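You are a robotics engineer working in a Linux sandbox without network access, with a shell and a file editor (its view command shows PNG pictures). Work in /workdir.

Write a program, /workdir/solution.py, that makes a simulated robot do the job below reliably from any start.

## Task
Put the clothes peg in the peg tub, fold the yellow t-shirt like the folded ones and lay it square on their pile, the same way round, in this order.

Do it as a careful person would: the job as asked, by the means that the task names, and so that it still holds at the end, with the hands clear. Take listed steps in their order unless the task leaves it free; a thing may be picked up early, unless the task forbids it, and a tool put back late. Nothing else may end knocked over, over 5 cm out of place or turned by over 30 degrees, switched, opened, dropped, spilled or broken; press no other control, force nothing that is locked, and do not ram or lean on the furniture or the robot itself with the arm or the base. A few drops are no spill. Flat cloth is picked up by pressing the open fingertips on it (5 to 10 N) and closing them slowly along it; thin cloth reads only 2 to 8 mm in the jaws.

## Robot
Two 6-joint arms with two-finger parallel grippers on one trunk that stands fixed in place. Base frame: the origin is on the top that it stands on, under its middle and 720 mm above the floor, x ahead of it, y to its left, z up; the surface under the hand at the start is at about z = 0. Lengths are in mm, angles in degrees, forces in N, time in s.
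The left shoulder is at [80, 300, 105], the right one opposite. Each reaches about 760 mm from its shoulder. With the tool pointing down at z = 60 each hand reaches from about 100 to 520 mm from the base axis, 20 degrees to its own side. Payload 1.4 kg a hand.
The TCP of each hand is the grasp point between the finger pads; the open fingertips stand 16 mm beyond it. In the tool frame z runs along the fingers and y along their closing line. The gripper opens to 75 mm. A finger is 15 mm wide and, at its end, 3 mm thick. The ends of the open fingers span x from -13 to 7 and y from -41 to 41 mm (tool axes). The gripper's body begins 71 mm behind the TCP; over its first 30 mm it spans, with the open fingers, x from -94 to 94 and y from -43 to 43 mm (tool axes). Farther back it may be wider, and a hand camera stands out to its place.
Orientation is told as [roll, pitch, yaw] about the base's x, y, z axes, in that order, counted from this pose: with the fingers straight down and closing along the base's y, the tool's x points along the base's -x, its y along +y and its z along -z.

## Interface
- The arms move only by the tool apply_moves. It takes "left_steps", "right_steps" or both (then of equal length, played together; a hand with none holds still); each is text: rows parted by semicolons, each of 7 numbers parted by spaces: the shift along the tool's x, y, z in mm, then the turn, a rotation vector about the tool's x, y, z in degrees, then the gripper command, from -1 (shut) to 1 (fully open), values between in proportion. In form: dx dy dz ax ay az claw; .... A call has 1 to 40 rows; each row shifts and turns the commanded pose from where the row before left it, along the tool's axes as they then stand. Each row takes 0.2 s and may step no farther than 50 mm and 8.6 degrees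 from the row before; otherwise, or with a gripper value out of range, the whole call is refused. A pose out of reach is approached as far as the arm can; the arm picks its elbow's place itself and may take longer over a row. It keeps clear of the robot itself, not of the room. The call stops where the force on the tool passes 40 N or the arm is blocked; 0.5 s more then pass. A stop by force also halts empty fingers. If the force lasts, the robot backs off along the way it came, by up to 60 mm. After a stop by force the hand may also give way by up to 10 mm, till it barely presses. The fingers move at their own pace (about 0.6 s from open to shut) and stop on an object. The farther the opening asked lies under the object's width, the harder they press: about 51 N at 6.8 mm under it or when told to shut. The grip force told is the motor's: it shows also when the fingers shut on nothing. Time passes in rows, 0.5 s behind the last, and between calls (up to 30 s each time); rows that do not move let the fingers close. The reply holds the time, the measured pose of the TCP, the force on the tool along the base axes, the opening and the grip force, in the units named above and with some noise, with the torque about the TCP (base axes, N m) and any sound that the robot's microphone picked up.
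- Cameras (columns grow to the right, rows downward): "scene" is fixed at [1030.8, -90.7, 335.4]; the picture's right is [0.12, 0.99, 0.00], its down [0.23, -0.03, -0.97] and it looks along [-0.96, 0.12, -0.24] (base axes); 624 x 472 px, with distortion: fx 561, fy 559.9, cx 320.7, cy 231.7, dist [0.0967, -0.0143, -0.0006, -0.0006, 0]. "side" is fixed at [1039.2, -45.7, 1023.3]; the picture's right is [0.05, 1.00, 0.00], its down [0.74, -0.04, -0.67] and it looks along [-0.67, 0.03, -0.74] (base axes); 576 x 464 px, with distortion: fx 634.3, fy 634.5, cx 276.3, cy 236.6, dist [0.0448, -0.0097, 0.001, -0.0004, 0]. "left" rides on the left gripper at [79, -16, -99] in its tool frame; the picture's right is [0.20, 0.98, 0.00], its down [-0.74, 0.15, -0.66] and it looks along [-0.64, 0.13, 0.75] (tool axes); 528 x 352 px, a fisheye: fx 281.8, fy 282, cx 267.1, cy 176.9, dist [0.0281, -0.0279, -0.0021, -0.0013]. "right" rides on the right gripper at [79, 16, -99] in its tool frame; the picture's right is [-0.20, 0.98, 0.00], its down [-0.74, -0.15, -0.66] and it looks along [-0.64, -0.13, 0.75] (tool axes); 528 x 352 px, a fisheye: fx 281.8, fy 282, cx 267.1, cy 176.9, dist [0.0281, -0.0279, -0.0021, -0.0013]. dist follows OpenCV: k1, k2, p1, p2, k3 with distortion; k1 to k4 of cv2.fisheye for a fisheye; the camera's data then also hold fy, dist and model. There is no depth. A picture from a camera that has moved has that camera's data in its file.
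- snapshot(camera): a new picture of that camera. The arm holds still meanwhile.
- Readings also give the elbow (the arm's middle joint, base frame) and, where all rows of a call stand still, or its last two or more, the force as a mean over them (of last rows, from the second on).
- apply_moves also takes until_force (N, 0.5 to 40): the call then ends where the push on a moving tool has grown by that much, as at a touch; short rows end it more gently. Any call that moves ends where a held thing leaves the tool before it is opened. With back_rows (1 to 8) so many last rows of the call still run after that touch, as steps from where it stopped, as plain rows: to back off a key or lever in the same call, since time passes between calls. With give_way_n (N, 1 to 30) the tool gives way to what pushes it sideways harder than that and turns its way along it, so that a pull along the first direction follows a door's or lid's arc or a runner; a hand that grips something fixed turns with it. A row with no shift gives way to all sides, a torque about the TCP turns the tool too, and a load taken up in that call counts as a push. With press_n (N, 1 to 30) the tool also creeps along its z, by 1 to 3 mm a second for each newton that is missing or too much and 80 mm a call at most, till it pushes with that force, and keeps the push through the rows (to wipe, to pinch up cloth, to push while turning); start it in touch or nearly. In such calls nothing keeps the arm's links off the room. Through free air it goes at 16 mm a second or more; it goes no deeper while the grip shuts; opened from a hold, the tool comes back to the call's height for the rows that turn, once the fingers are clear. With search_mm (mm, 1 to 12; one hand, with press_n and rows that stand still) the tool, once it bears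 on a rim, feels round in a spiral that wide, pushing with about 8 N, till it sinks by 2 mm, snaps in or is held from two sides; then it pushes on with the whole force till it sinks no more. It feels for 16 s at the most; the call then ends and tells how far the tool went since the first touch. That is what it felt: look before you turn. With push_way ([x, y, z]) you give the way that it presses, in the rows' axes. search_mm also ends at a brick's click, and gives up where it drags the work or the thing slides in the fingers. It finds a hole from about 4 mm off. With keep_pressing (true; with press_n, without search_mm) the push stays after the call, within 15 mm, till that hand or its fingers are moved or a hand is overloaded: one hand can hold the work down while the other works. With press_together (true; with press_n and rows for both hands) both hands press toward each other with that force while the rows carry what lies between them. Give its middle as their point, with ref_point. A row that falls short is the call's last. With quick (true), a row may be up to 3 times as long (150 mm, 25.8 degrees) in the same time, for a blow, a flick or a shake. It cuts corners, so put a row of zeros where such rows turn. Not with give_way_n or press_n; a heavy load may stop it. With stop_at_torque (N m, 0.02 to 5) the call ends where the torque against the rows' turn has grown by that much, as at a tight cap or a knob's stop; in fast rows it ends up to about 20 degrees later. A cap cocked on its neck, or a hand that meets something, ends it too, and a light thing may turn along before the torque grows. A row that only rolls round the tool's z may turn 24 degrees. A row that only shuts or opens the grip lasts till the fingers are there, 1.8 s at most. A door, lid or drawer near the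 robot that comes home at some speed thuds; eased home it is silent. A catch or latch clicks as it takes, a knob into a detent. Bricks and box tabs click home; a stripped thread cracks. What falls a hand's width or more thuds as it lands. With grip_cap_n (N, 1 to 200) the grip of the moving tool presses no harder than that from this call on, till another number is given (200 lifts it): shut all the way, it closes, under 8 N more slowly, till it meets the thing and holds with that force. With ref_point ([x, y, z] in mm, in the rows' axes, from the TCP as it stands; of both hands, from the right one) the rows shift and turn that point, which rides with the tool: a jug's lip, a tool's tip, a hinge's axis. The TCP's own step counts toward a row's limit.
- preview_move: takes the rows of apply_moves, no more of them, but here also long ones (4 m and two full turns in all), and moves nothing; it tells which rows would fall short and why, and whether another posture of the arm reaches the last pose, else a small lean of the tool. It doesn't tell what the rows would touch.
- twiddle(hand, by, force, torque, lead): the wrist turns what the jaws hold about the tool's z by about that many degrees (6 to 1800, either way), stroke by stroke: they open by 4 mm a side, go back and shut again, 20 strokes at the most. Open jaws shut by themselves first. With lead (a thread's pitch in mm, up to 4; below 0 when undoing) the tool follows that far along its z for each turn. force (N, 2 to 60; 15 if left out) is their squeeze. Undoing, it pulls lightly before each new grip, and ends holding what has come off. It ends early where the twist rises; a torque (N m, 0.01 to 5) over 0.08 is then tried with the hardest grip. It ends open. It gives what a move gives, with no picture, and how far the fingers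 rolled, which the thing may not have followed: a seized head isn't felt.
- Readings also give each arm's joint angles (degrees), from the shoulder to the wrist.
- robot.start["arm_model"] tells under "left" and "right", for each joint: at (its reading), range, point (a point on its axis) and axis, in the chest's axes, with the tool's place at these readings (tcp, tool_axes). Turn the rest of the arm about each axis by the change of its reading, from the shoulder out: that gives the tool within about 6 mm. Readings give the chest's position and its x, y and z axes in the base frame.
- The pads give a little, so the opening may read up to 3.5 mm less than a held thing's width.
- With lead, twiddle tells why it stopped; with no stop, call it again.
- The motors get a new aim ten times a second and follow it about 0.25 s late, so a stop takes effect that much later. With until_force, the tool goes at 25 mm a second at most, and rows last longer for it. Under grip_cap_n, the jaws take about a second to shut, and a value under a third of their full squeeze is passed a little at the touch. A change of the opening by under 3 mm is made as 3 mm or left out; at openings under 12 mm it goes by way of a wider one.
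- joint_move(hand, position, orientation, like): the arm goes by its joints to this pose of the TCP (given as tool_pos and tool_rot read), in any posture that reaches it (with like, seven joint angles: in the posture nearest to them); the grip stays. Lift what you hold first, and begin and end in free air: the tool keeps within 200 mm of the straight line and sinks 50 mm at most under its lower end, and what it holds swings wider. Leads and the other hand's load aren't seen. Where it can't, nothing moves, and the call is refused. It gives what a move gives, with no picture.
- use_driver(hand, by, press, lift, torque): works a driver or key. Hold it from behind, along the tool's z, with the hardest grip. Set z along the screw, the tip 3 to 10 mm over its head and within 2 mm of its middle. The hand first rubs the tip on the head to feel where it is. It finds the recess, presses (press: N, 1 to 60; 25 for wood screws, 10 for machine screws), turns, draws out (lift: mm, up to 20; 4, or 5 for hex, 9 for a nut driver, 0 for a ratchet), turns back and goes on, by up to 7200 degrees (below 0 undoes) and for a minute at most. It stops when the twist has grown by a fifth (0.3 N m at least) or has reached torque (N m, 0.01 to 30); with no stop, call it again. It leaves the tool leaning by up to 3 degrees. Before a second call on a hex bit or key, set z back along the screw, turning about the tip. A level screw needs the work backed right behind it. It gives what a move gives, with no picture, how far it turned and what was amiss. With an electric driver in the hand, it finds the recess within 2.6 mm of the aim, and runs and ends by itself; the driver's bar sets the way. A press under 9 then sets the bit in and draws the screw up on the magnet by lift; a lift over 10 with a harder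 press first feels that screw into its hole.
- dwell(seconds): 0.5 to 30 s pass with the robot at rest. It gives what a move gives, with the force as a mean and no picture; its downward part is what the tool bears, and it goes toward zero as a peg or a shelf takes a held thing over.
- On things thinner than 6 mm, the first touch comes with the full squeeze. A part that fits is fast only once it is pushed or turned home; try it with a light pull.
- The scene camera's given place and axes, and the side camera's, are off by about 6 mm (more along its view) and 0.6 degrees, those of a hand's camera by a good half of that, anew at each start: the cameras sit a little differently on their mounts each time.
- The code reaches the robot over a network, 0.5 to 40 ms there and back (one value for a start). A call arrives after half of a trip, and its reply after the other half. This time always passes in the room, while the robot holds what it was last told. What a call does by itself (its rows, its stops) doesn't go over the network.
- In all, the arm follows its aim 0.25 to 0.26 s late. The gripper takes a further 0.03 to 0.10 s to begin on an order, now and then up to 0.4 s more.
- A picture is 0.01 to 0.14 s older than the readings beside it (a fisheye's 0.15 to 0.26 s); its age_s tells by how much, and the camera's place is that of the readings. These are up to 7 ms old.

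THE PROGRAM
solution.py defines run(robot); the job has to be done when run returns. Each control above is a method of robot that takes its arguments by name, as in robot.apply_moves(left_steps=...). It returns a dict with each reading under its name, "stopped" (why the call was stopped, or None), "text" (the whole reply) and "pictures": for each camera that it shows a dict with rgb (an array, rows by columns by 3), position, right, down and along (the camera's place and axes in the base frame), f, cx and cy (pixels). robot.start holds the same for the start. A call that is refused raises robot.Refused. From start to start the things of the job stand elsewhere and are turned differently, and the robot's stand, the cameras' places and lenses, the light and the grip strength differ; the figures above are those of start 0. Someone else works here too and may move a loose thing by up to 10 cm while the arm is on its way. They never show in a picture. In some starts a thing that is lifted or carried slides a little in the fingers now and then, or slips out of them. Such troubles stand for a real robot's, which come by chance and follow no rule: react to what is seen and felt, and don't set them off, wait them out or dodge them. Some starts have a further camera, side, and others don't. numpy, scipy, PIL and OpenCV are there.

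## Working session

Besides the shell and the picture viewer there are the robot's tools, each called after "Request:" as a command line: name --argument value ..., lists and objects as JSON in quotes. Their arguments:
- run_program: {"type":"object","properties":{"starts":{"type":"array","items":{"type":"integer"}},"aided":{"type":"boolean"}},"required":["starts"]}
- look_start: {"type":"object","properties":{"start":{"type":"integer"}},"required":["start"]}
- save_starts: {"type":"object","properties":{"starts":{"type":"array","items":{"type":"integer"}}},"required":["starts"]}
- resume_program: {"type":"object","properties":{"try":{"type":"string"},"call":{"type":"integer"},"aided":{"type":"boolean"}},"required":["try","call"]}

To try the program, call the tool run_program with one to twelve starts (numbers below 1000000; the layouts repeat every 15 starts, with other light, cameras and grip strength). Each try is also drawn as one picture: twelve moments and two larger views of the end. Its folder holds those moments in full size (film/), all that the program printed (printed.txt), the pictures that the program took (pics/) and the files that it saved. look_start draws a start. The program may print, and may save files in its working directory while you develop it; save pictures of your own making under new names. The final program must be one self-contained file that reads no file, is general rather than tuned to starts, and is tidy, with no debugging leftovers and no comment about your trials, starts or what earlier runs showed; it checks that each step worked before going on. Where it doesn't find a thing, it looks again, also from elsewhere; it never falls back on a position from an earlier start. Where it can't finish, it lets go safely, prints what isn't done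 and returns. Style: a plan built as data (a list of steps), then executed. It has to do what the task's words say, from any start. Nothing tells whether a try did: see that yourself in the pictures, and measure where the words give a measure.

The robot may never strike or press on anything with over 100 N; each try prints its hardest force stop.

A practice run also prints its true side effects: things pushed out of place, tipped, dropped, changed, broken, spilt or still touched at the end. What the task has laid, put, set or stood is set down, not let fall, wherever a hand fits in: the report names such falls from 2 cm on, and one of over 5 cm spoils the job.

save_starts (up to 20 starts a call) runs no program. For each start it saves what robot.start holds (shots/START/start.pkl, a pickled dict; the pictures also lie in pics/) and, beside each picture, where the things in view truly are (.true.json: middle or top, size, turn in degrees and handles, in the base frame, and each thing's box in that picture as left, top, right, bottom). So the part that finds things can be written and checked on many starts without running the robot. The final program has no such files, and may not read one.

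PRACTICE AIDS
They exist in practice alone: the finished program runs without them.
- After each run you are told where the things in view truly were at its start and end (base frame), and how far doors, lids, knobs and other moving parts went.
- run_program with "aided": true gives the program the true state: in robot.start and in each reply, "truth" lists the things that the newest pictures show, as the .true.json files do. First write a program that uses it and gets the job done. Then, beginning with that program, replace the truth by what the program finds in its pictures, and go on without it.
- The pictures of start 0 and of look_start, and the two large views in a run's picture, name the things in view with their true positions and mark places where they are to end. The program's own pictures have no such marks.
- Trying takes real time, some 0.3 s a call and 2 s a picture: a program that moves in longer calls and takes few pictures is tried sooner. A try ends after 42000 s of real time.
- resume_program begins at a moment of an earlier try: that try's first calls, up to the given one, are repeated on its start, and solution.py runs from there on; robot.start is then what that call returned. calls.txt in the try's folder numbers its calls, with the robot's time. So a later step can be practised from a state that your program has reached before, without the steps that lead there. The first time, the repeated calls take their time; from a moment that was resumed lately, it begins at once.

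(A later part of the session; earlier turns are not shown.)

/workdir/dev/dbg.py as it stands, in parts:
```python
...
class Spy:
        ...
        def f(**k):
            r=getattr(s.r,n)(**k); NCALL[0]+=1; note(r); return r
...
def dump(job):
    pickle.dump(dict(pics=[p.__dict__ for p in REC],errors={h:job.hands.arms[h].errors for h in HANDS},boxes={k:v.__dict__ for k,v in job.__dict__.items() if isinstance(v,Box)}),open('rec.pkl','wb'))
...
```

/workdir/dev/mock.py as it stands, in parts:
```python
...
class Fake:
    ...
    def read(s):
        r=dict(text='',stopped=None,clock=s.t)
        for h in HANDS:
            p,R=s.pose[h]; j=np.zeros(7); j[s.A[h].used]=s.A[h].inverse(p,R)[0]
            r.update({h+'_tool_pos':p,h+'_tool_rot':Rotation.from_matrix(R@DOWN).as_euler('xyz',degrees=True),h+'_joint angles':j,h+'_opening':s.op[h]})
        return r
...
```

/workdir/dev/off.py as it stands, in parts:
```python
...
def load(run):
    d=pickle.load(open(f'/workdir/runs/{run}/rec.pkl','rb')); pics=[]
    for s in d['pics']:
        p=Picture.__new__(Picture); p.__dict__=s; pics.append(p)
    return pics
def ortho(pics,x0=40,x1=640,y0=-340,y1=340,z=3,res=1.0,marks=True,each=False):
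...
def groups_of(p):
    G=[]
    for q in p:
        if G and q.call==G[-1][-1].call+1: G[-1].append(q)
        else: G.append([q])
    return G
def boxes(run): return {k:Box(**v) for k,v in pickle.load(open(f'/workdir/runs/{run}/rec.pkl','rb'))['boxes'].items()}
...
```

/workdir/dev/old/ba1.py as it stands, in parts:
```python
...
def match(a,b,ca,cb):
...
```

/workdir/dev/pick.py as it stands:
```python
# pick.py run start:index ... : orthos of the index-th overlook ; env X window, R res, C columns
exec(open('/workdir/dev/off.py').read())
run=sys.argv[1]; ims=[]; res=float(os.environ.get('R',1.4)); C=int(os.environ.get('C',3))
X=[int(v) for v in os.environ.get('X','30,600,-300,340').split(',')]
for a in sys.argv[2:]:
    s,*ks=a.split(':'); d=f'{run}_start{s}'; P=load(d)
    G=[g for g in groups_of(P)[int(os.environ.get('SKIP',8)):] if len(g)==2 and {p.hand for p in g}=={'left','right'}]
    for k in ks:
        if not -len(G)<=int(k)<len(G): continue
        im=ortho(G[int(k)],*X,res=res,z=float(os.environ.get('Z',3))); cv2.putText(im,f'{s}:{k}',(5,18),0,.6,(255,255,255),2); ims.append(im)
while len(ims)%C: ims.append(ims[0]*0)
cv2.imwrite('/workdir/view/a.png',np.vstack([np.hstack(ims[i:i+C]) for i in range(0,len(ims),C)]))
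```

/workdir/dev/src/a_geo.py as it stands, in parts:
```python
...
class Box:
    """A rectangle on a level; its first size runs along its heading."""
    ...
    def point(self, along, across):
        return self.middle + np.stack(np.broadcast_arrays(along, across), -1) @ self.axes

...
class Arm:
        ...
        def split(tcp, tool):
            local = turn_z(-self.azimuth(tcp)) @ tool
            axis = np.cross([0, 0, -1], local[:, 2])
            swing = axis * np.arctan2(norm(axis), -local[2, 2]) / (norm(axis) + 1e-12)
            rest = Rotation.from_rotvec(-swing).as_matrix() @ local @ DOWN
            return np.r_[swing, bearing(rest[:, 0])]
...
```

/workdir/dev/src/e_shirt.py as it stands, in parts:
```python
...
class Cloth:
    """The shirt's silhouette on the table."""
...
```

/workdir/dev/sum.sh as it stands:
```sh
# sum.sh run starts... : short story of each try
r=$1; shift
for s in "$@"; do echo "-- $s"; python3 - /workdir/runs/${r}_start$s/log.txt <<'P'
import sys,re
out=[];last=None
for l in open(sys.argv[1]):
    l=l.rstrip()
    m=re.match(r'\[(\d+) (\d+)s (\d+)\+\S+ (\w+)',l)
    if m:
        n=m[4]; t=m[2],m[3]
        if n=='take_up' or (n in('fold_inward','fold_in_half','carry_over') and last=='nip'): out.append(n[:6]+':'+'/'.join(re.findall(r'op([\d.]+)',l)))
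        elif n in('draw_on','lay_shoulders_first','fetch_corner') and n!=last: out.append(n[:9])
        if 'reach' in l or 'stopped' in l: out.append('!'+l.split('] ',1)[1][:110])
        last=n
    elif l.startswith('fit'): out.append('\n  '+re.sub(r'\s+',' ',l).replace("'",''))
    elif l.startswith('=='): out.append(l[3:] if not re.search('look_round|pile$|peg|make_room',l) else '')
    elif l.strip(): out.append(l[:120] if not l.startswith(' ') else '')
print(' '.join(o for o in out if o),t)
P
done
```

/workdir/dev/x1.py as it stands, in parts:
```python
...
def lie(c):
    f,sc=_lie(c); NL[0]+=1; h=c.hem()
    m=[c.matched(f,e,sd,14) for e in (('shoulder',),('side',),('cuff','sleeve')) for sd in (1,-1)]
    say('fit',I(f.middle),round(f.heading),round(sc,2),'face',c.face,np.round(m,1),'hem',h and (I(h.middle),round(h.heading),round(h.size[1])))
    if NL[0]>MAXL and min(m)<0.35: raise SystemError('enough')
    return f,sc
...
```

View /workdir/view/a.png

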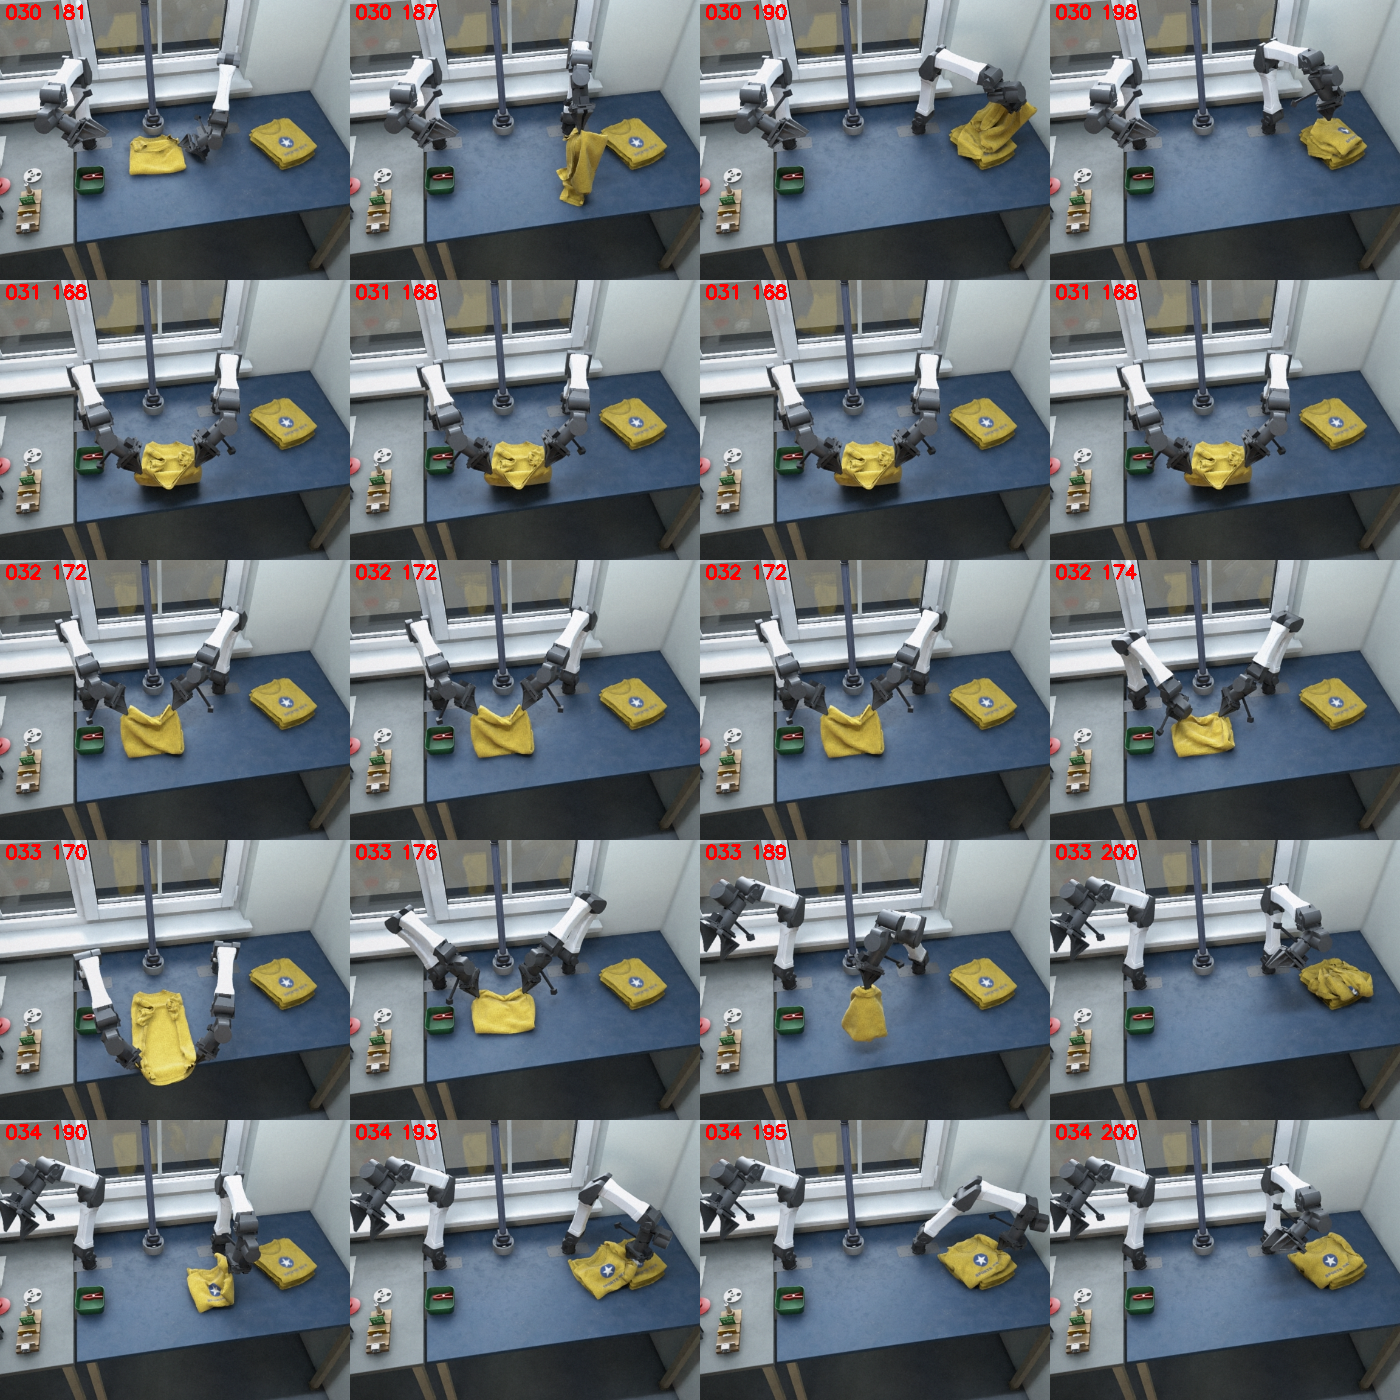

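```bash
cd /workdir; for s in 040_start{60,61,62,64,66,67,69,70,72,74} 041_start{75,76,77,81,82,85,87,89}; do echo $s $(grep -c . runs/$s/log.txt) $(grep '^==' runs/$s/log.txt | tail -1); done; grep -n -A8 "^def fold_sides" runs/040_start60/solution.py runs/041_start75/solution.py | cut -c1-200
```

```text
040_start60 160 == spread_shirt
040_start61 189 == spread_shirt
040_start62 162 == spread_shirt
040_start64 161 == spread_shirt
040_start66 156 == spread_shirt
040_start67 186 == spread_shirt
040_start69 156 == spread_shirt
040_start70 168 == spread_shirt
040_start72 181 == spread_shirt
040_start74 142 == spread_shirt
041_start75 188 == spread_shirt
041_start76 133 == look
041_start77 199 == spread_shirt
041_start81 171 == look
041_start82 201 == spread_shirt
041_start85 133 == look
041_start87 163 == spread_shirt
041_start89 158 == spread_shirt
runs/040_start60/solution.py:1409:def fold_sides(job):
runs/040_start60/solution.py-1410-    for hand in HANDS:
runs/040_start60/solution.py-1411-        fold_side(job, hand)
runs/040_start60/solution.py-1412-        fold_sleeve(job, hand)
runs/040_start60/solution.py-1413-
runs/040_start60/solution.py-1414-
runs/040_start60/solution.py-1415-def fold_in_half(job):
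runs/040_start60/solution.py-1416-    """Both hands take the hem over to the collar."""
runs/040_start60/solution.py-1417-    hands, frame, cloth = job.hands, job.shirt, job.cloth(z=8)
--
runs/041_start75/solution.py:1445:def fold_sides(job):
runs/041_start75/solution.py-1446-    for hand in HANDS:
runs/041_start75/solution.py-1447-        fold_side(job, hand)
runs/041_start75/solution.py-1448-        fold_sleeve(job, hand)
runs/041_start75/solution.py-1449-
runs/041_start75/solution.py-1450-
runs/041_start75/solution.py-1451-def fold_in_half(job):
runs/041_start75/solution.py-1452-    """Both hands take the hem over to the collar."""
runs/041_start75/solution.py-1453-    hands, frame, cloth = job.hands, job.shirt, job.cloth(z=8)
```

```bash
cd /workdir; R=2.4 C=6 X=30,600,-280,280 python3 dev/pick.py 041 76:-7:-6:-5:-4:-3:-2 81:-7:-6:-5:-4:-3:-2 85:-7:-6:-5:-4:-3:-2; sed -n '/^def fold_inward/,/^def fold_sides/p' runs/041_start76/solution.py; grep -A14 '== fold_sides' runs/041_start76/log.txt | cut -c1-150
```

```text
def fold_inward(job, hand, edge, slant, under):
    """Takes an edge over the crease on a hand's side, and wipes it off flat on a thickness of cloth."""
    hands, frame, side = job.hands, job.shirt, SIDE[hand]
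    heading, tilt = job.nip(**{hand: Nip(edge, frame.heading - side * (90 + slant), frame.heading - side * slant)})[hand]
    down, out = frame.local(hands.tip(hand)) * [1, side]
    radius, mirrored = out - CREASE, 2 * frame.heading - heading

    def at(angle, z, beyond=0.0, **more):
        share = angle / 180
        xy = frame.point(down, side * (CREASE + radius * unit(angle)[0] + 6 * share)) + beyond * unit(mirrored - side * 90)
        tool = tool_axes(heading + (mirrored - heading) * share, tilt, side * 22 * share)
        return Way(at_height(xy, z + under * share + dip(tool, 8)), tool, **more)

    arc = [at(angle, 8 + share * radius) for angle, share in ((45, 0.55), (90, 0.8), (135, 0.55))]
    job.go(**{hand: [*arc, at(180, 12)]}, holding=[hand], quick=True, speed=160)
    job.go(**{hand: [at(180, 7), at(180, 7, 4, opening=14), at(180, 9, 40), at(180, 70, 55)]}, fine=True, speed=150)


def fold_side(job, hand):
    frame = job.shirt
    edge = job.cloth().crossing(frame.point(on_table(job, LENGTH - 35), 0), frame.heading + SIDE[hand] * 90)
    fold_inward(job, hand, edge, 0, 5)


def fold_sleeve(job, hand):
    edge = job.cloth().nearest(job.shirt.point(*PATTERN[4:6].mean(0) * [1, SIDE[hand]]))
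    fold_inward(job, hand, edge, 25, 9)


def fold_sides(job):
== fold_sides
[125 1399s 158+1.4] overlook |l [344,185,329] h98 t61 lv-31 F[-1,0,-2] op74.9 |r [341,-191,333] h-97 t62 lv35 F[-1,1,-2] op74.5 T [[521,143,-61],[526,
[128 1402s 160+1.8] nip |l [469,151,80]e[2,-3,3] h1 t7 lv-4 F[8,-2,3] op40.0
[129 1403s 160+0.7] nip |l [468,150,38]e[1,-3,-2] h1 t6 lv-4 F[1,-1,2] op40.0
[130 1404s 161+0.8] nip |l [466,153,18]e[-1,0,1] h1 t6 lv-4 F[11,-3,2] op40.0
[131 1423s 163+1.8] nip |l [464,145,1]e[-4,10,2] h2 t6 lv-4 F[-2,2,5] op2.9
[132 1448s 165+1.9] fold_inward |l [469,36,21]e[2,-1,1] h7 t21 lv13 F[-8,8,-2] op2.5
[133 1470s 167+2.1] fold_inward |l [467,-14,75]e[-2,4,-3] h8 t26 lv1 F[11,-9,4] op13.7
[134 1476s 169+1.7] overlook |l [344,183,330] h98 t61 lv-32 F[0,1,1] op74.9 |r [341,-191,334] h-97 t62 lv35 F[-1,0,-1] op74.5 T [[510,57,-59],[522,-15
[137 1479s 171+2.0] nip |l [236,219,79]e[1,0,2] h-23 t5 lv-5 F[1,-1,3] op40.0
[138 1480s 171+0.7] nip |l [236,218,42]e[2,0,2] h-23 t5 lv-5 F[2,0,2] op40.0
[139 1482s 172+0.7] nip |l [233,220,17]e[-1,1,0] h-23 t4 lv-4 F[4,-1,2] op40.0
[140 1503s 174+1.8] nip |l [227,207,-1]e[-1,6,1] h-23 t3 lv-3 F[1,3,9] op1.1
[141 1518s 175+1.3] nip |l [230,209,36]e[1,1,-1] h-23 t4 lv-4 F[-3,0,-4] op40.0
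[142 1518s 176+0.7] nip |l [231,207,19]e[2,0,2] h-23 t5 lv-4 F[-1,0,3] op40.0
```

View /workdir/view/a.png

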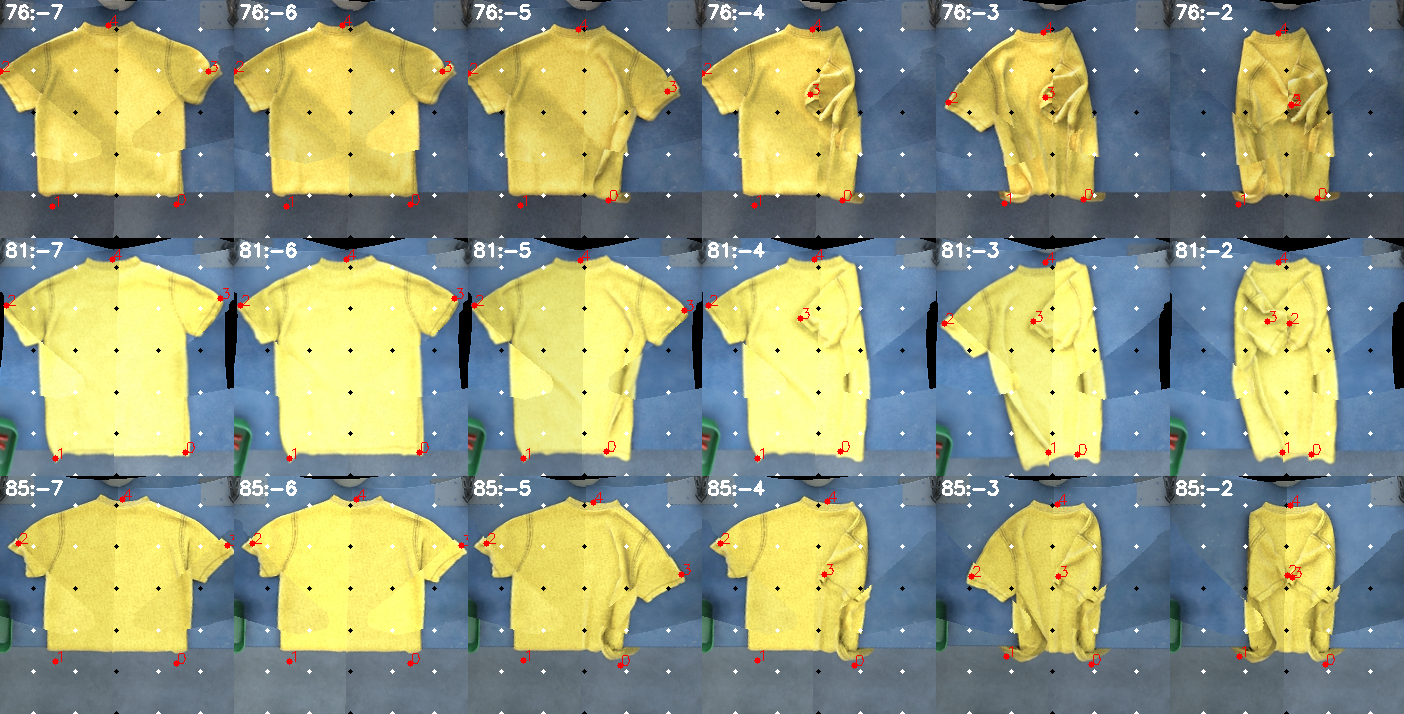

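```bash
cd /workdir; for s in 90 91 92 93 94 95 96 97 98 100 102 104; do d=runs/042_start$s; echo $s $(grep -o '^\[[0-9]* [0-9]*s [0-9]*' $d/log.txt | tail -1) $(stat -c %y $d/log.txt | cut -c12-19) $(stat -c %y $d/film.png | cut -c12-19) $(ls $d | grep state_ | tail -n +5 | tr '\n' ' '); done; sed -n '1,5p;165,175p' runs/042_start94/calls.txt | cut -c1-200
```

```text
90 [137 1398s 170 11:24:09 00:00:00
91 [208 2590s 262 11:43:59 00:00:00 state_148_spread_shirt.pkl state_184_fold_sides.pkl
92 [161 2157s 215 11:36:46 00:00:00
93 [225 2634s 285 11:44:57 00:00:00 state_146_spread_shirt.pkl state_182_fold_sides.pkl state_185_fetch_hem.pkl state_198_fold_in_half.pkl state_210_turn_over.pkl state_220_lay_on_pile.pkl state_228_look.pkl
94 [203 2591s 259 11:44:18 00:00:00 state_118_spread_shirt.pkl state_154_fold_sides.pkl state_157_fetch_hem.pkl state_170_fold_in_half.pkl state_188_turn_over.pkl state_198_lay_on_pile.pkl state_206_look.pkl
95 [135 1462s 166 11:25:30 00:00:00
96 [200 2448s 253 11:41:53 00:00:00 state_121_spread_shirt.pkl state_157_fold_sides.pkl state_160_fetch_hem.pkl state_173_fold_in_half.pkl state_185_turn_over.pkl state_195_lay_on_pile.pkl state_203_look.pkl
97 [162 2124s 208 11:36:16 00:00:00
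98 [222 2740s 288 11:46:29 00:00:00 state_143_spread_shirt.pkl state_179_fold_sides.pkl state_182_fetch_hem.pkl state_195_fold_in_half.pkl state_207_turn_over.pkl state_217_lay_on_pile.pkl state_225_look.pkl
100 [105 1167s 130 11:20:35 00:00:00
102 [226 2716s 285 11:46:04 00:00:00 state_147_spread_shirt.pkl state_183_fold_sides.pkl state_186_fetch_hem.pkl state_199_fold_in_half.pkl state_211_turn_over.pkl state_221_lay_on_pile.pkl state_229_look.pkl
104 [220 2722s 276 11:46:23 00:00:00 state_131_spread_shirt.pkl state_167_fold_sides.pkl state_195_fetch_hem.pkl state_208_fold_in_half.pkl
1 1.3 s apply_moves
2 3.6 s apply_moves
3 3.6 s snapshot
4 3.6 s snapshot
5 5.2 s apply_moves
165 202.8 s apply_moves
166 202.8 s snapshot
167 207.2 s apply_moves
168 207.2 s snapshot
169 214.3 s apply_moves
170 214.3 s snapshot
171 216.1 s apply_moves
172 216.1 s snapshot
173 217.4 s apply_moves
174 217.4 s snapshot
175 219.7 s apply_moves
```

```bash
cd /workdir; R=2.4 C=6 X=30,600,-340,340 python3 dev/pick.py 042 90:0:1:2:3:4:5 95:0:1:2:3:4:5 92:0:1:2:3:4:5 97:0:1:2:3:4:5 93:0:1:2:3:4:5; python3 -c "
import cv2;im=cv2.imread('/workdir/view/a.png');cv2.imwrite('/workdir/view/a.png',cv2.resize(im,None,fx=1400/im.shape[1],fy=1400/im.shape[1],interpolation=cv2.INTER_AREA))"; bash dev/sum.sh 042 90 95 92 97 93 | cut -c1-260
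```

```text
-- 90
spread_shirt 
  fit [403,224] 167 0.29 face 1 [0.9 0.4 0. 0. 0. 0. ] hem None take_u:2.7 take_u:1.8 draw_on 
  fit [212,45] -16 0.28 face 1 [0. 0.9 0. 0.1 0.2 0.4] hem ([492,15], 173, 341) take_u:2.0/2.7 lay_shoul 
  fit [218,-17] -4 0.4 face 1 [0.8 0.8 0. 0.2 0.6 0.1] hem None take_u:1.4/2.7 draw_on 
  fit [60,57] -10 0.47 face 1 [0.8 0.4 0.7 0.4 0.1 0.7] hem ([513,-34], 167, 353) RECOVER the cloth lies too close to the tub or the pile 
  fit [60,56] -10 0.46 face 1 [0.8 0.4 0.7 0.4 0.1 0.7] hem ([516,-33], 167, 350) RECOVER the cloth lies too close to the tub or the pile 
  fit [58,54] -11 0.47 face 1 [0.9 0.3 0.8 0.7 0.1 0.6] hem ([517,-35], 167, 351) RECOVER the cloth lies too close to the tub or the pile 
  fit [59,54] -11 0.47 face 1 [0.9 0.3 0.8 0.7 0.1 0.6] hem ([517,-35], 167, 351) FAILED Traceback (most recent call last): SystemError: enough ('1398', '170')
-- 95
spread_shirt 
  fit [396,225] 153 0.27 face 1 [0.9 0.3 0. 0. 0. 0. ] hem None take_u:2.8 take_u:2.4 draw_on 
  fit [211,44] -14 0.29 face 1 [0.1 0.9 0. 0.1 0.1 0.4] hem ([491,21], 175, 339) take_u:2.8/2.4 lay_shoul 
  fit [207,47] -12 0.42 face 1 [0.7 0.1 0. 0.2 0.7 0.7] hem None take_u:1.8/2.4 draw_on 
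  fit [49,19] -7 0.56 face 1 [1. 0.3 0.9 0.8 0.7 0.3] hem ([525,-37], 172, 342) RECOVER the cloth lies too close to the tub or the pile 
  fit [51,16] -6 0.57 face 1 [1. 0.3 0.8 0.8 0.7 0.4] hem ([527,-37], 172, 342) RECOVER the cloth lies too close to the tub or the pile 
  fit [51,16] -6 0.57 face 1 [1. 0.3 0.8 0.8 0.7 0.4] hem ([527,-37], 172, 342) RECOVER the cloth lies too close to the tub or the pile 
  fit [51,16] -6 0.57 face 1 [1. 0.3 0.8 0.8 0.7 0.4] hem ([527,-35], 172, 341) FAILED Traceback (most recent call last): SystemError: enough ('1462', '166')
-- 92
spread_shirt 
  fit [395,235] 166 0.27 face 1 [0.9 0.3 0. 0. 0. 0. ] hem None take_u:2.4 take_u:4.8 draw_on 
  fit [193,4] -14 0.26 face 1 [0.1 0.9 0. 0.1 0.2 0.3] hem ([472,-16], 173, 339) take_u:2.0/3.1 lay_shoul 
  fit [230,-38] 1 0.37 face 1 [0.8 0.7 0. 0. 0.5 0.2] hem None take_u:2.4/2.4 draw_on 
  fit [76,96] -12 0.46 face 1 [1. 0.6 0.7 0.8 0.3 0.8] hem ([536,7], 169, 345) take_u:3.4/2.4 lay_shoul 
  fit [245,-2] 6 0.36 face 1 [0.9 0.5 0. 0.3 0.6 0.1] hem None take_u:2.0/3.1 draw_on 
  fit [73,100] -17 0.54 face 1 [0.9 0.3 0.8 0.8 0.5 0.7] hem ([525,-38], 163, 322) take_u:1.7/2.7 lay_shoul 
  fit [245,97] -15 0.43 face 1 [0.9 0.6 0. 0.2 0.3 0.9] hem None FAILED Traceback (most recent call last): SystemError: enough ('2157', '215')
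-- 97
spread_shirt 
  fit [305,-66] 150 0.26 face 1 [0.9 0.2 0. 0. 0. 0. ] hem None take_u:2.6 fetch_cor take_u:2.6 take_u:3.4 draw_on 
  fit [177,-135] 7 0.3 face 1 [0.7 0.4 0.1 0. 0.3 0.2] hem ([363,-133], -178, 370) take_u:4.2/2.6 lay_shoul 
  fit [248,-65] -10 0.46 face 1 [0.8 1. 0. 0.2 0.4 0.9] hem None take_u:1.8/1.8 draw_on 
  fit [118,-48] 0 0.53 face 1 [0.9 0.9 0.5 0.4 0.9 0.6] hem ([497,-64], 180, 332) RECOVER the cloth lies too close to the tub or the pile 
  fit [118,-49] 0 0.52 face 1 [0.9 0.9 0.4 0.4 0.9 0.6] hem ([494,-62], -180, 332) take_u:2.6/1.8 draw_on 
  fit [116,-53] 0 0.48 face 1 [1. 0.9 0.5 0.4 0.5 0.7] hem ([492,-61], -180, 338) take_u:2.1/4.2 lay_shoul 
  fit [318,-160] 10 0.36 face 1 [0.9 0.2 0. 0. 0.8 0.2] hem None FAILED Traceback (most recent call last): SystemError: enough ('2124', '208')
-- 93
spread_shirt 
  fit [417,257] 165 0.26 face 1 [0.9 0.1 0. 0. 0. 0. ] hem None take_u:2.7 take_u:2.3 draw_on 
  fit [206,38] -22 0.28 face 1 [0. 1. 0. 0. 0.2 0.3] hem ([471,-6], 171, 344) take_u:2.3/2.3 lay_shoul 
  fit [209,35] -11 0.49 face 1 [0.9 0.1 0. 0.4 0.9 0.6] hem ([249,-74], 10, 341) take_u:1.9/2.7 draw_on 
  fit [65,22] -3 0.56 face 1 [1. 0.9 0.6 0.4 0.4 1. ] hem ([539,-7], 176, 335) take_u:3.0/2.3 lay_shoul 
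  fit [230,62] -10 0.52 face 1 [1. 0.5 0. 0.3 0.8 0.8] hem None take_u:2.3/2.7 draw_on 
  fit [64,12] -2 0.62 face 1 [1. 0.8 0.8 0.8 0.7 0.9] hem ([543,-3], 179, 330) fold_sides fold_i:2.7 fold_i:3.8 fold_i:1.5 fold_i:3.8 fetch_hem fold_in_half fold_i:4.9/4.2 turn_over pack [286,6] 0 [232,284] fill 0.79 badge False pack [278,192] -45 [204,211] fi
```

View /workdir/view/a.png

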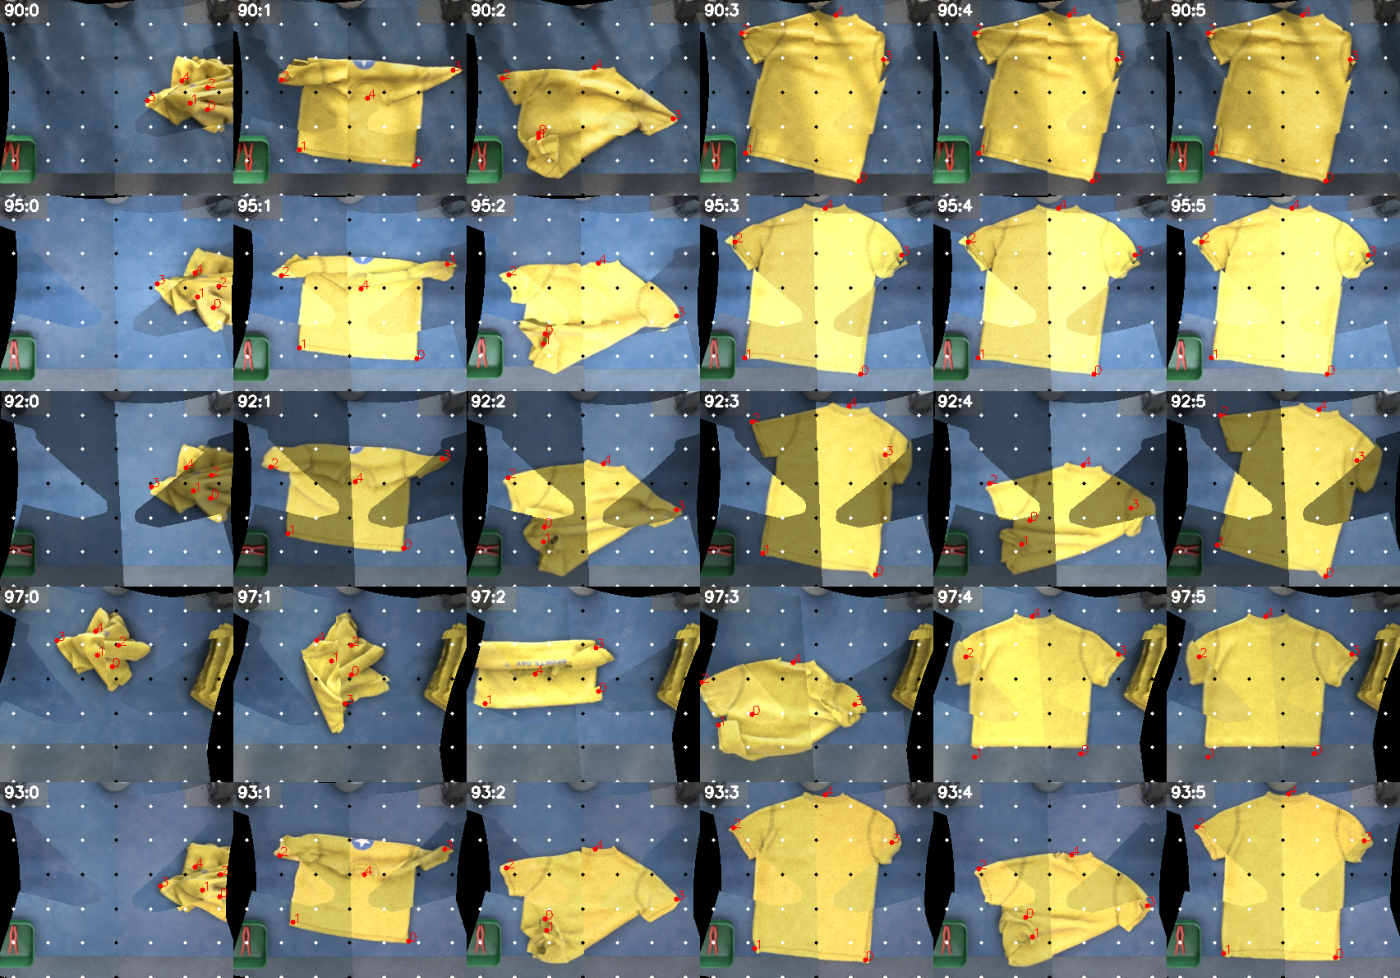

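```bash
cd /workdir; R=2.4 C=5 X=30,600,-380,290 python3 dev/pick.py 042 100:0:1:2:3:4 91:1:2:3:4:5 91:-8:-6:-4:-2:-1 104:0:1:2:3:4 104:-8:-6:-4:-3:-1;  grep -n -B3 -A8 lay_shoulders_first runs/042_start100/log.txt | cut -c1-250 | head -40; sed -n '/== fetch_hem/,$p' runs/042_start91/log.txt | cut -c1-220;  sed -n '/== fetch_hem/,$p' runs/042_start104/log.txt | cut -c1-220 | grep -v ' nip '
```

```text
72-[98 856s 116+0.8] nip |l [250,284,16]e[1,0,0] h-2 t3 lv-3 F[1,1,1] op52.6 |r [376,-138,16]e[0,-1,0] h25 t3 lv3 F[1,0,2] op51.9
73-[99 917s 119+2.2] nip |l [245,264,1]e[-4,4,2] h-2 t3 lv-3 F[-2,2,8] op6.6 |r [366,-121,2]e[1,-6,4] h24 t3 lv3 F[3,0,9] op2.7
74-[100 949s 120+1.1] take_up |l [247,265,117]e[2,1,-3] h-2 t12 lv-2 F[-2,2,-3] op3.5 |r [367,-119,118]e[1,2,-2] h24 t12 lv2 F[-4,-3,-4] op2.7
75:[101 1013s 123+3.0] lay_shoulders_first |l [260,228,293]e[2,-2,3] h-5 t42 lv-13 F[1,1,1] op3.5 |r [282,-245,462]e[0,0,-3] h11 t76 lv13 F[1,0,2] op2.7
76:[102 1069s 125+2.3] lay_shoulders_first |l [385,262,23]e[0,-3,1] h0 t1 lv-1 F[-7,-1,-1] op3.1 |r [432,-160,171]e[-1,0,1] h2 t21 lv7 F[-9,-5,-6] op2.7
77:[103 1129s 128+2.6] lay_shoulders_first |l [408,269,125]e[3,-3,2] h0 t1 lv-1 F[-3,0,-2] op40.2 |r [395,-100,71]e[-3,-5,1] h0 t5 lv2 F[-2,-1,0] op39.8
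78-[104 1160s 129+1.1] let_go |r [393,-102,160]e[-2,-3,-1] h1 t15 lv7 F[5,3,2] op39.8
79-[105 1167s 130+1.8] overlook |l [339,190,327] h96 t62 lv-35 F[0,0,1] op74.9 |r [336,-197,333] h-100 t61 lv34 F[1,-2,1] op74.5 T [[449,321,-710],[331,62,-718],[444,-202,-718],[418,54,-696],[515,-102,-709]]
80-FAILED Traceback (most recent call last):
81-  File "solution.py", line 1664, in play
82-    say('==',f.__name__); f(job); save_state(job,f.__name__)
83-                          ~^^^^^
84-  File "solution.py", line 1384, in spread_shirt
85-    cloth = job.cloth()
== fetch_hem
[185 2206s 234+1.7] overlook |l [350,189,327] h98 t61 lv-31 F[1,0,1] op74.9 |r [342,-196,337] h-97 t62 lv35 F[0,-1,0] op74.9 T [[506,91,16],[500,-66,36],[188,-1,24],[164,-40,16],[68,3,2]]
[188 2209s 236+1.7] nip |l [472,98,85]e[3,0,5] h-2 t14 lv-11 F[10,-4,4] op46.9 |r [467,-86,89]e[0,2,8] h1 t13 lv11 F[2,0,2] op46.9
[189 2210s 236+0.8] nip |l [470,99,42]e[1,1,-1] h-2 t13 lv-11 F[3,-1,1] op46.9 |r [469,-85,48]e[2,3,4] h1 t13 lv11 F[-5,-2,-1] op46.9
[190 2213s 237+0.7] nip |l [468,99,21]e[-2,1,1] h-2 t13 lv-11 F[9,-3,0] op46.9 |r [466,-89,18]e[-1,-1,-3] h0 t13 lv11 F[4,2,1] op46.9
[191 2262s 239+2.3] nip |l [467,83,0]e[-2,7,1] h-2 t12 lv-10 F[-2,2,5] op5.0 |r [463,-75,1]e[-4,-9,2] h1 t13 lv10 F[-4,-3,7] op4.3
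[192 2294s 241+1.7] fetch_hem |l [383,89,27]e[0,0,-1] h-3 t15 lv-10 F[6,-2,2] op3.3 |r [380,-77,27]e[1,1,-1] h2 t15 lv10 F[3,2,2] op3.3
[194 2386s 247+5.9] let_go |l [382,113,113]e[-2,-1,-4] h-3 t15 lv-9 F[0,0,-2] op24.4 |r [382,-103,119]e[2,-1,2] h1 t15 lv9 F[-1,-1,-4] op24.1
[195 2394s 249+1.7] overlook |l [351,187,326] h98 t61 lv-31 F[-1,1,-1] op74.9 |r [347,-194,338] h-96 t62 lv36 F[1,2,2] op74.9 T [[441,105,18],[433,-63,36],[189,-1,25],[164,-40,16],[67,3,2]]
[198 2397s 250+1.7] nip |l [396,127,76]e[6,-2,-1] h-0 t4 lv-4 F[6,-3,3] op39.9
[199 2401s 251+0.7] nip |l [395,127,39]e[5,-1,-1] h-0 t4 lv-4 F[5,-2,2] op39.9
[200 2417s 252+0.8] nip |l [388,130,17]e[-2,1,0] h-1 t4 lv-4 F[-7,2,-1] op39.9
[201 2446s 254+1.8] nip |l [386,133,-3]e[-4,22,-1] h-1 t1 lv-0 F[-2,5,6] op0.0
[202 2460s 255+1.3] nip |l [392,119,34]e[2,3,-3] h-1 t4 lv-4 F[-2,0,-2] op40.3
[203 2468s 256+0.7] nip |l [390,117,21]e[0,0,4] h-0 t4 lv-4 F[7,-4,0] op40.3
[204 2495s 257+1.7] nip |l [387,101,-1]e[-3,3,3] h-1 t5 lv-5 F[-3,5,8] op0.0
[205 2515s 259+1.3] nip |l [390,107,34]e[0,2,-3] h-1 t4 lv-4 F[-6,3,-3] op40.3
[206 2531s 259+0.7] nip |l [393,104,22]e[3,0,6] h-1 t5 lv-5 F[2,-1,3] op40.3
[207 2565s 261+1.7] nip |l [386,90,-1]e[-3,3,7] h-1 t5 lv-5 F[-3,4,10] op0.0
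[208 2590s 262+1.3] nip |l [390,93,33]e[1,0,-3] h-1 t4 lv-4 F[-2,1,-3] op39.9
FAILED Traceback (most recent call last):
  File "solution.py", line 1664, in play
    say('==',f.__name__); f(job); save_state(job,f.__name__)
                          ~^^^^^
  File "solution.py", line 1499, in fetch_hem
    fold_inward(job, hand, edge, 0, frame.local(edge) * [1, side], 6)
    ~~~~~~~~~~~^^^^^^^^^^^^^^^^^^^^^^^^^^^^^^^^^^^^^^^^^^^^^^^^^^^^^^
  File "solution.py", line 1437, in fold_inward
    heading, tilt = job.nip(**{hand: nip})[hand]
                    ~~~~~~~^^^^^^^^^^^^^^^
  File "solution.py", line 1063, in nip
    raise Trouble(f"the {min(nips)} hand caught no cloth")
<run_path>.Trouble: the left hand caught no cloth

== fetch_hem
[168 2146s 208+1.9] overlook |l [260,76,339] h71 t62 lv-37 F[-1,-1,-1] op75.0 |r [365,-322,334] h-123 t61 lv33 F[0,-4,4] op74.6 T [[506,-5,-96],[502,-315,-72],[223,-107,24],[258,-150,11],[135,-147,2]]
[175 2212s 216+2.1] fetch_hem |l [324,-45,26]e[1,-1,-2] h-2 t15 lv-10 F[9,-7,2] op1.9 |r [317,-273,28]e[0,-2,0] h2 t15 lv10 F[3,0,0] op2.7
[177 2233s 218+2.0] let_go |l [323,-20,112]e[-1,0,-4] h-2 t15 lv-9 F[-3,2,-4] op24.0 |r [317,-298,116]e[0,0,-3] h2 t15 lv9 F[1,0,-4] op23.6
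[178 2238s 220+1.7] overlook |l [261,75,337] h70 t62 lv-37 F[0,0,1] op75.0 |r [367,-324,329] h-123 t61 lv33 F[0,0,2] op75.0 T [[432,5,2],[401,-326,2],[218,-106,22],[254,-148,11],[129,-145,2]]
[185 2276s 227+1.6] fold_inward |l [430,-82,24]e[0,1,2] h9 t29 lv3 F[8,-10,3] op2.7
[186 2295s 229+1.9] fold_inward |l [429,-136,70]e[-1,2,-10] h8 t37 lv-10 F[-6,10,-4] op13.8
[187 2299s 230+1.6] overlook |l [260,76,338] h70 t62 lv-38 F[-1,-1,1] op75.0 |r [367,-324,330] h-123 t61 lv33 F[1,0,0] op75.0 T [[438,-119,16],[406,-327,2],[219,-106,22],[254,-148,11],[129,-145,2]]
[194 2346s 238+1.9] fold_inward |r [413,-213,21]e[0,0,0] h0 t22 lv-22 F[-1,-2,2] op3.4
[195 2370s 239+1.9] fold_inward |r [413,-159,75]e[0,-2,-4] h-2 t21 lv-20 F[-2,-2,-3] op14.5
== fold_in_half
[196 2372s 241+2.0] overlook |l [260,76,337] h70 t62 lv-37 F[-2,-1,0] op75.0 |r [365,-322,332] h-123 t61 lv32 F[-1,2,-1] op75.0 T [[440,-113,15],[407,-187,25],[219,-106,22],[254,-148,11],[129,-145,2]]
[203 2470s 250+3.2] fold_in_half |l [644,-83,43]e[-1,0,3] h-23 t55 lv-16 F[6,-3,1] op3.2 |r [645,-233,42]e[1,0,3] h19 t41 lv13 F[0,0,0] op4.2
[205 2562s 254+4.2] fold_in_half |l [226,-76,26]e[0,-1,2] h-146 t36 lv31 F[-1,0,2] op2.7 |r [230,-226,26]e[4,0,2] h102 t36 lv-9 F[4,-4,3] op4.2
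[207 2637s 262+7.6] fold_in_half |l [264,-15,148]e[-2,0,-2] h-111 t18 lv15 F[-4,5,-5] op19.7 |r [267,-286,149]e[1,-1,-1] h109 t18 lv-14 F[-3,0,-5] op20.2
== turn_over
[209 2639s 264+1.8] turn_over |r [278,-468,375] h-38 t56 lv-1 F[0,2,-7] op20.2
[211 2641s 265+1.5] view |r [381,-156,271] h-62 t36 lv31 F[2,1,2] op74.8 T [[222,-55,5],[244,-241,9],[293,-113,12],[335,-156,10],[210,-154,2]]
pack [322,-153] 0 [236,258] fill 0.84 badge False
[220 2722s 276+6.0] turn_over right hand out of reach, approached as far as the arm can: row 1 (row 1: the arm would meet the other arm; short by 25.0 mm and 2.0 degrees) |r [321,-111,128]e[-9,-167,98] h-1 t10 lv-3 F[-1,
FAILED lution.py", line 1664, in play
    say('==',f.__name__); f(job); save_state(job,f.__name__)
                          ~^^^^^
  File "solution.py", line 1569, in turn_over
    job.go(**{hand: [lifted, at(-width + 10, 150, 15), at(-70, 140, 0), at(30, 80, -15), at(width / 2 - 16, 30, -25)]},
    ~~~~~~^^^^^^^^^^^^^^^^^^^^^^^^^^^^^^^^^^^^^^^^^^^^^^^^^^^^^^^^^^^^^^^^^^^^^^^^^^^^^^^^^^^^^^^^^^^^^^^^^^^^^^^^^^^^^
           holding=[hand], quick=True, speed=170)
           ^^^^^^^^^^^^^^^^^^^^^^^^^^^^^^^^^^^^^^
  File "solution.py", line 992, in go
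    raise Trouble(f"a move was cut short ({self.hands.reading['stopped'] or 'out of reach'})")
<run_path>.Trouble: a move was cut short (out of reach)
```

View /workdir/view/a.png

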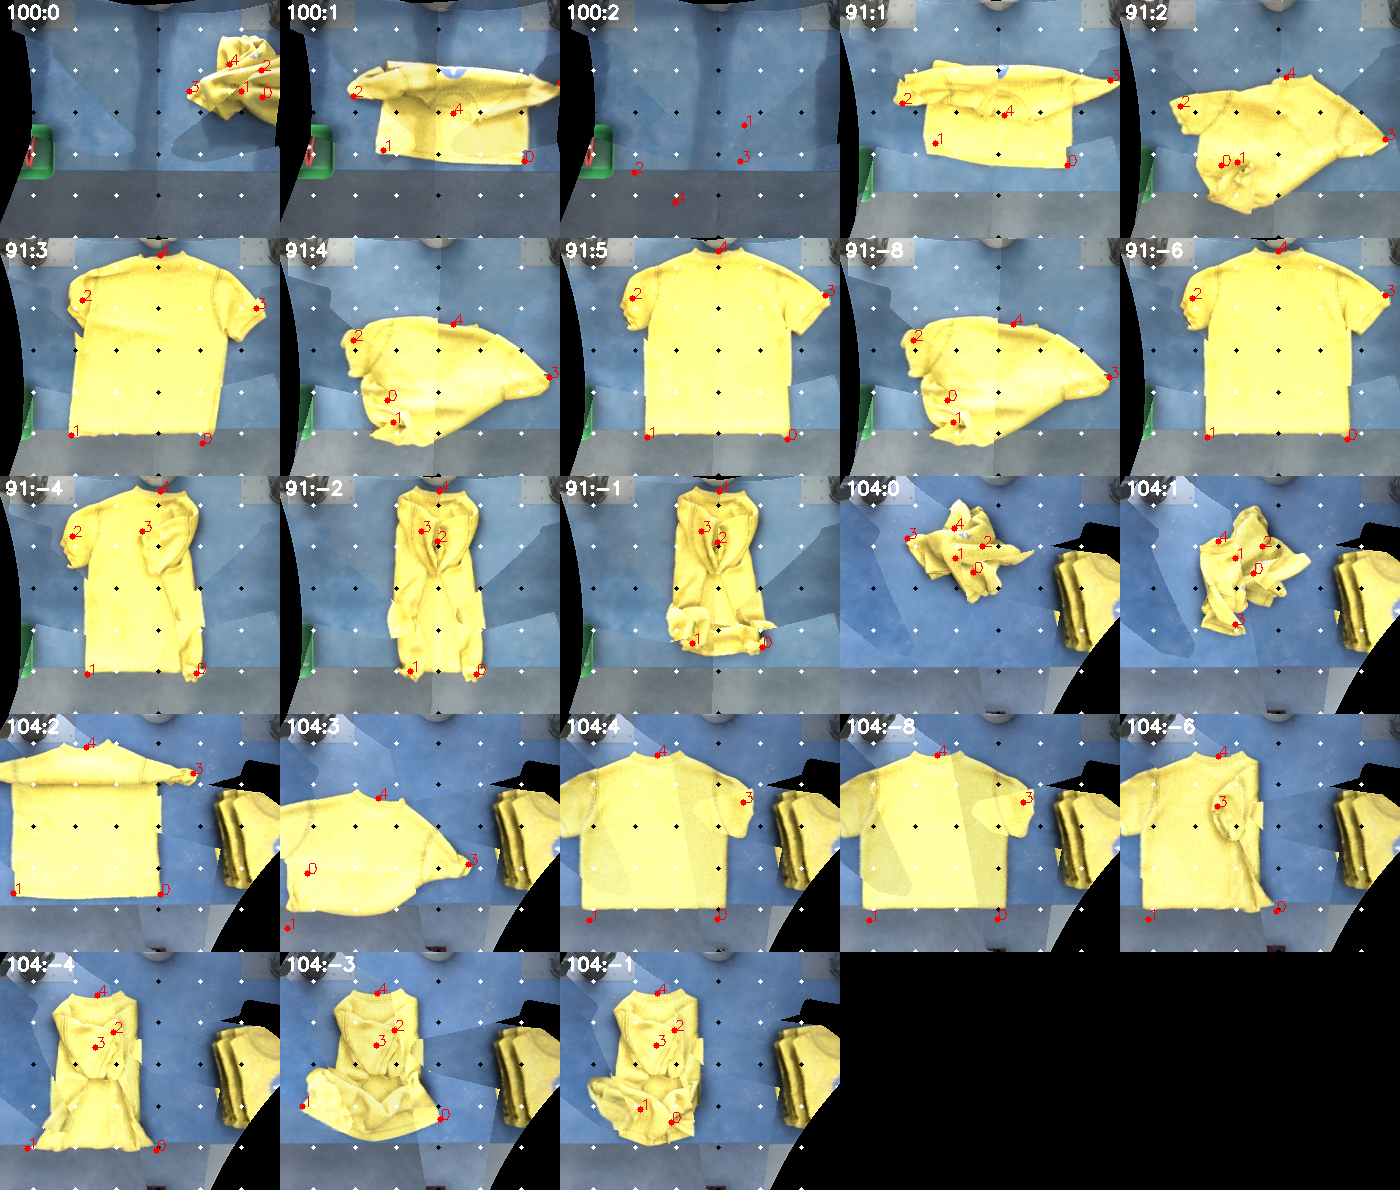

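```bash
cd /workdir; cat dev/t_lie.py | head -40; cat > dev/t_neck.py <<'E'
exec(open('/workdir/dev/off.py').read())
import pickle
out=[]
for d in sorted(glob.glob('/workdir/runs/04[0-2]_start*')):
    d=d.split('/')[-1]; B=boxes(d); P=load(d)
    log=open(f'/workdir/runs/{d}/log.txt').read().split('\n')
    calls=[]; last=False
    for l in log:
        m=re.match(r'\[(\d+) \S+ \S+ (\w+)',l)
        if not m: continue
        if m[2]=='lay_shoulders_first': last=True
        if m[2]=='overlook' and last: calls.append(int(m[1])); last=False
    for g in groups_of(P):
        if len(g)==2 and g[0].call-1 in calls:
            try: c=Cloth(g,B['table'],B['pile'])
            except Trouble: continue
            t=g[-1].truth['yellow t-shirt']; f,fit=c.lie()
            out.append((d,g[0].call,c,t,f,fit,cv2.resize(ortho(g,130,560,-400,380,res=2.0),None,fx=1,fy=1)))
for o in out: o[2].bare=None
pickle.dump([(d,k,c.__dict__,t,f.__dict__,fit,im) for d,k,c,t,f,fit,im in out],open('/workdir/dev/neck.pkl','wb')); print(len(out))
E
time python3 dev/t_neck.py
```

```text
exec(open('/workdir/dev/off.py').read())
run=sys.argv[1]; rows=[]; N=int(os.environ.get('N',2)); res=float(os.environ.get('R',2.6))
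for s in sys.argv[2:]:
    d=f'{run}_start{s}'; B=boxes(d); ims=[]
    G=[g for g in groups_of(load(d))[8:] if len(g)==2 and {p.hand for p in g}=={'left','right'}]
    for g in G[-N:]:
        im=ortho(g,20,660,-420,420,res=res)
        try:
            c=Cloth(g,B['table'],B['pile']); f,sc=c.lie()
            draw(im,f.point(*OUTLINE.T),20,-420,res,(0,0,255))
            cv2.putText(im,f"{s} {sc:.2f} h{f.heading:.0f} {'B' if c.badge is not None else ''}",(5,18),0,.55,(255,255,255),2)
        except Trouble: pass
        ims.append(im)
    while len(ims)<N: ims.append(ims[0]*0)
    rows.append(np.hstack(ims))
cv2.imwrite('/workdir/view/a.png',np.vstack(rows))
38
real	0m17.893s
user	0m16.314s
sys	0m1.666s
```

```bash
cd /workdir; ls -la dev/neck.pkl dev/t_neck.py; cat > dev/t_neck2.py <<'E'
exec(open('/workdir/dev/off.py').read())
D=pickle.load(open('/workdir/dev/neck.pkl','rb')); ims=[]
for d,k,cd,t,fd,fit,im in D:
    c=Cloth.__new__(Cloth); c.__dict__=cd; f=Box(**fd); im=im.copy()
    px=lambda q:(int((q[1]+400)/2),int((q[0]-130)/2))
    cv2.circle(im,px(f.point(20,0)),5,(255,0,0),2)
    cv2.putText(im,d.replace('_start',':'),(5,18),0,.6,(255,255,255),2)
    ims.append(cv2.resize(im,(280,154),interpolation=cv2.INTER_AREA))
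while len(ims)%5: ims.append(ims[0]*0)
cv2.imwrite('/workdir/view/a.png',np.vstack([np.hstack(ims[i:i+5]) for i in range(0,len(ims),5)]))
E
python3 dev/t_neck2.py
```

```text
-rw-r--r-- 1 agent agent 301709619 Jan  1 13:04 dev/neck.pkl
-rw-r--r-- 1 agent agent       960 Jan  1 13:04 dev/t_neck.py
```

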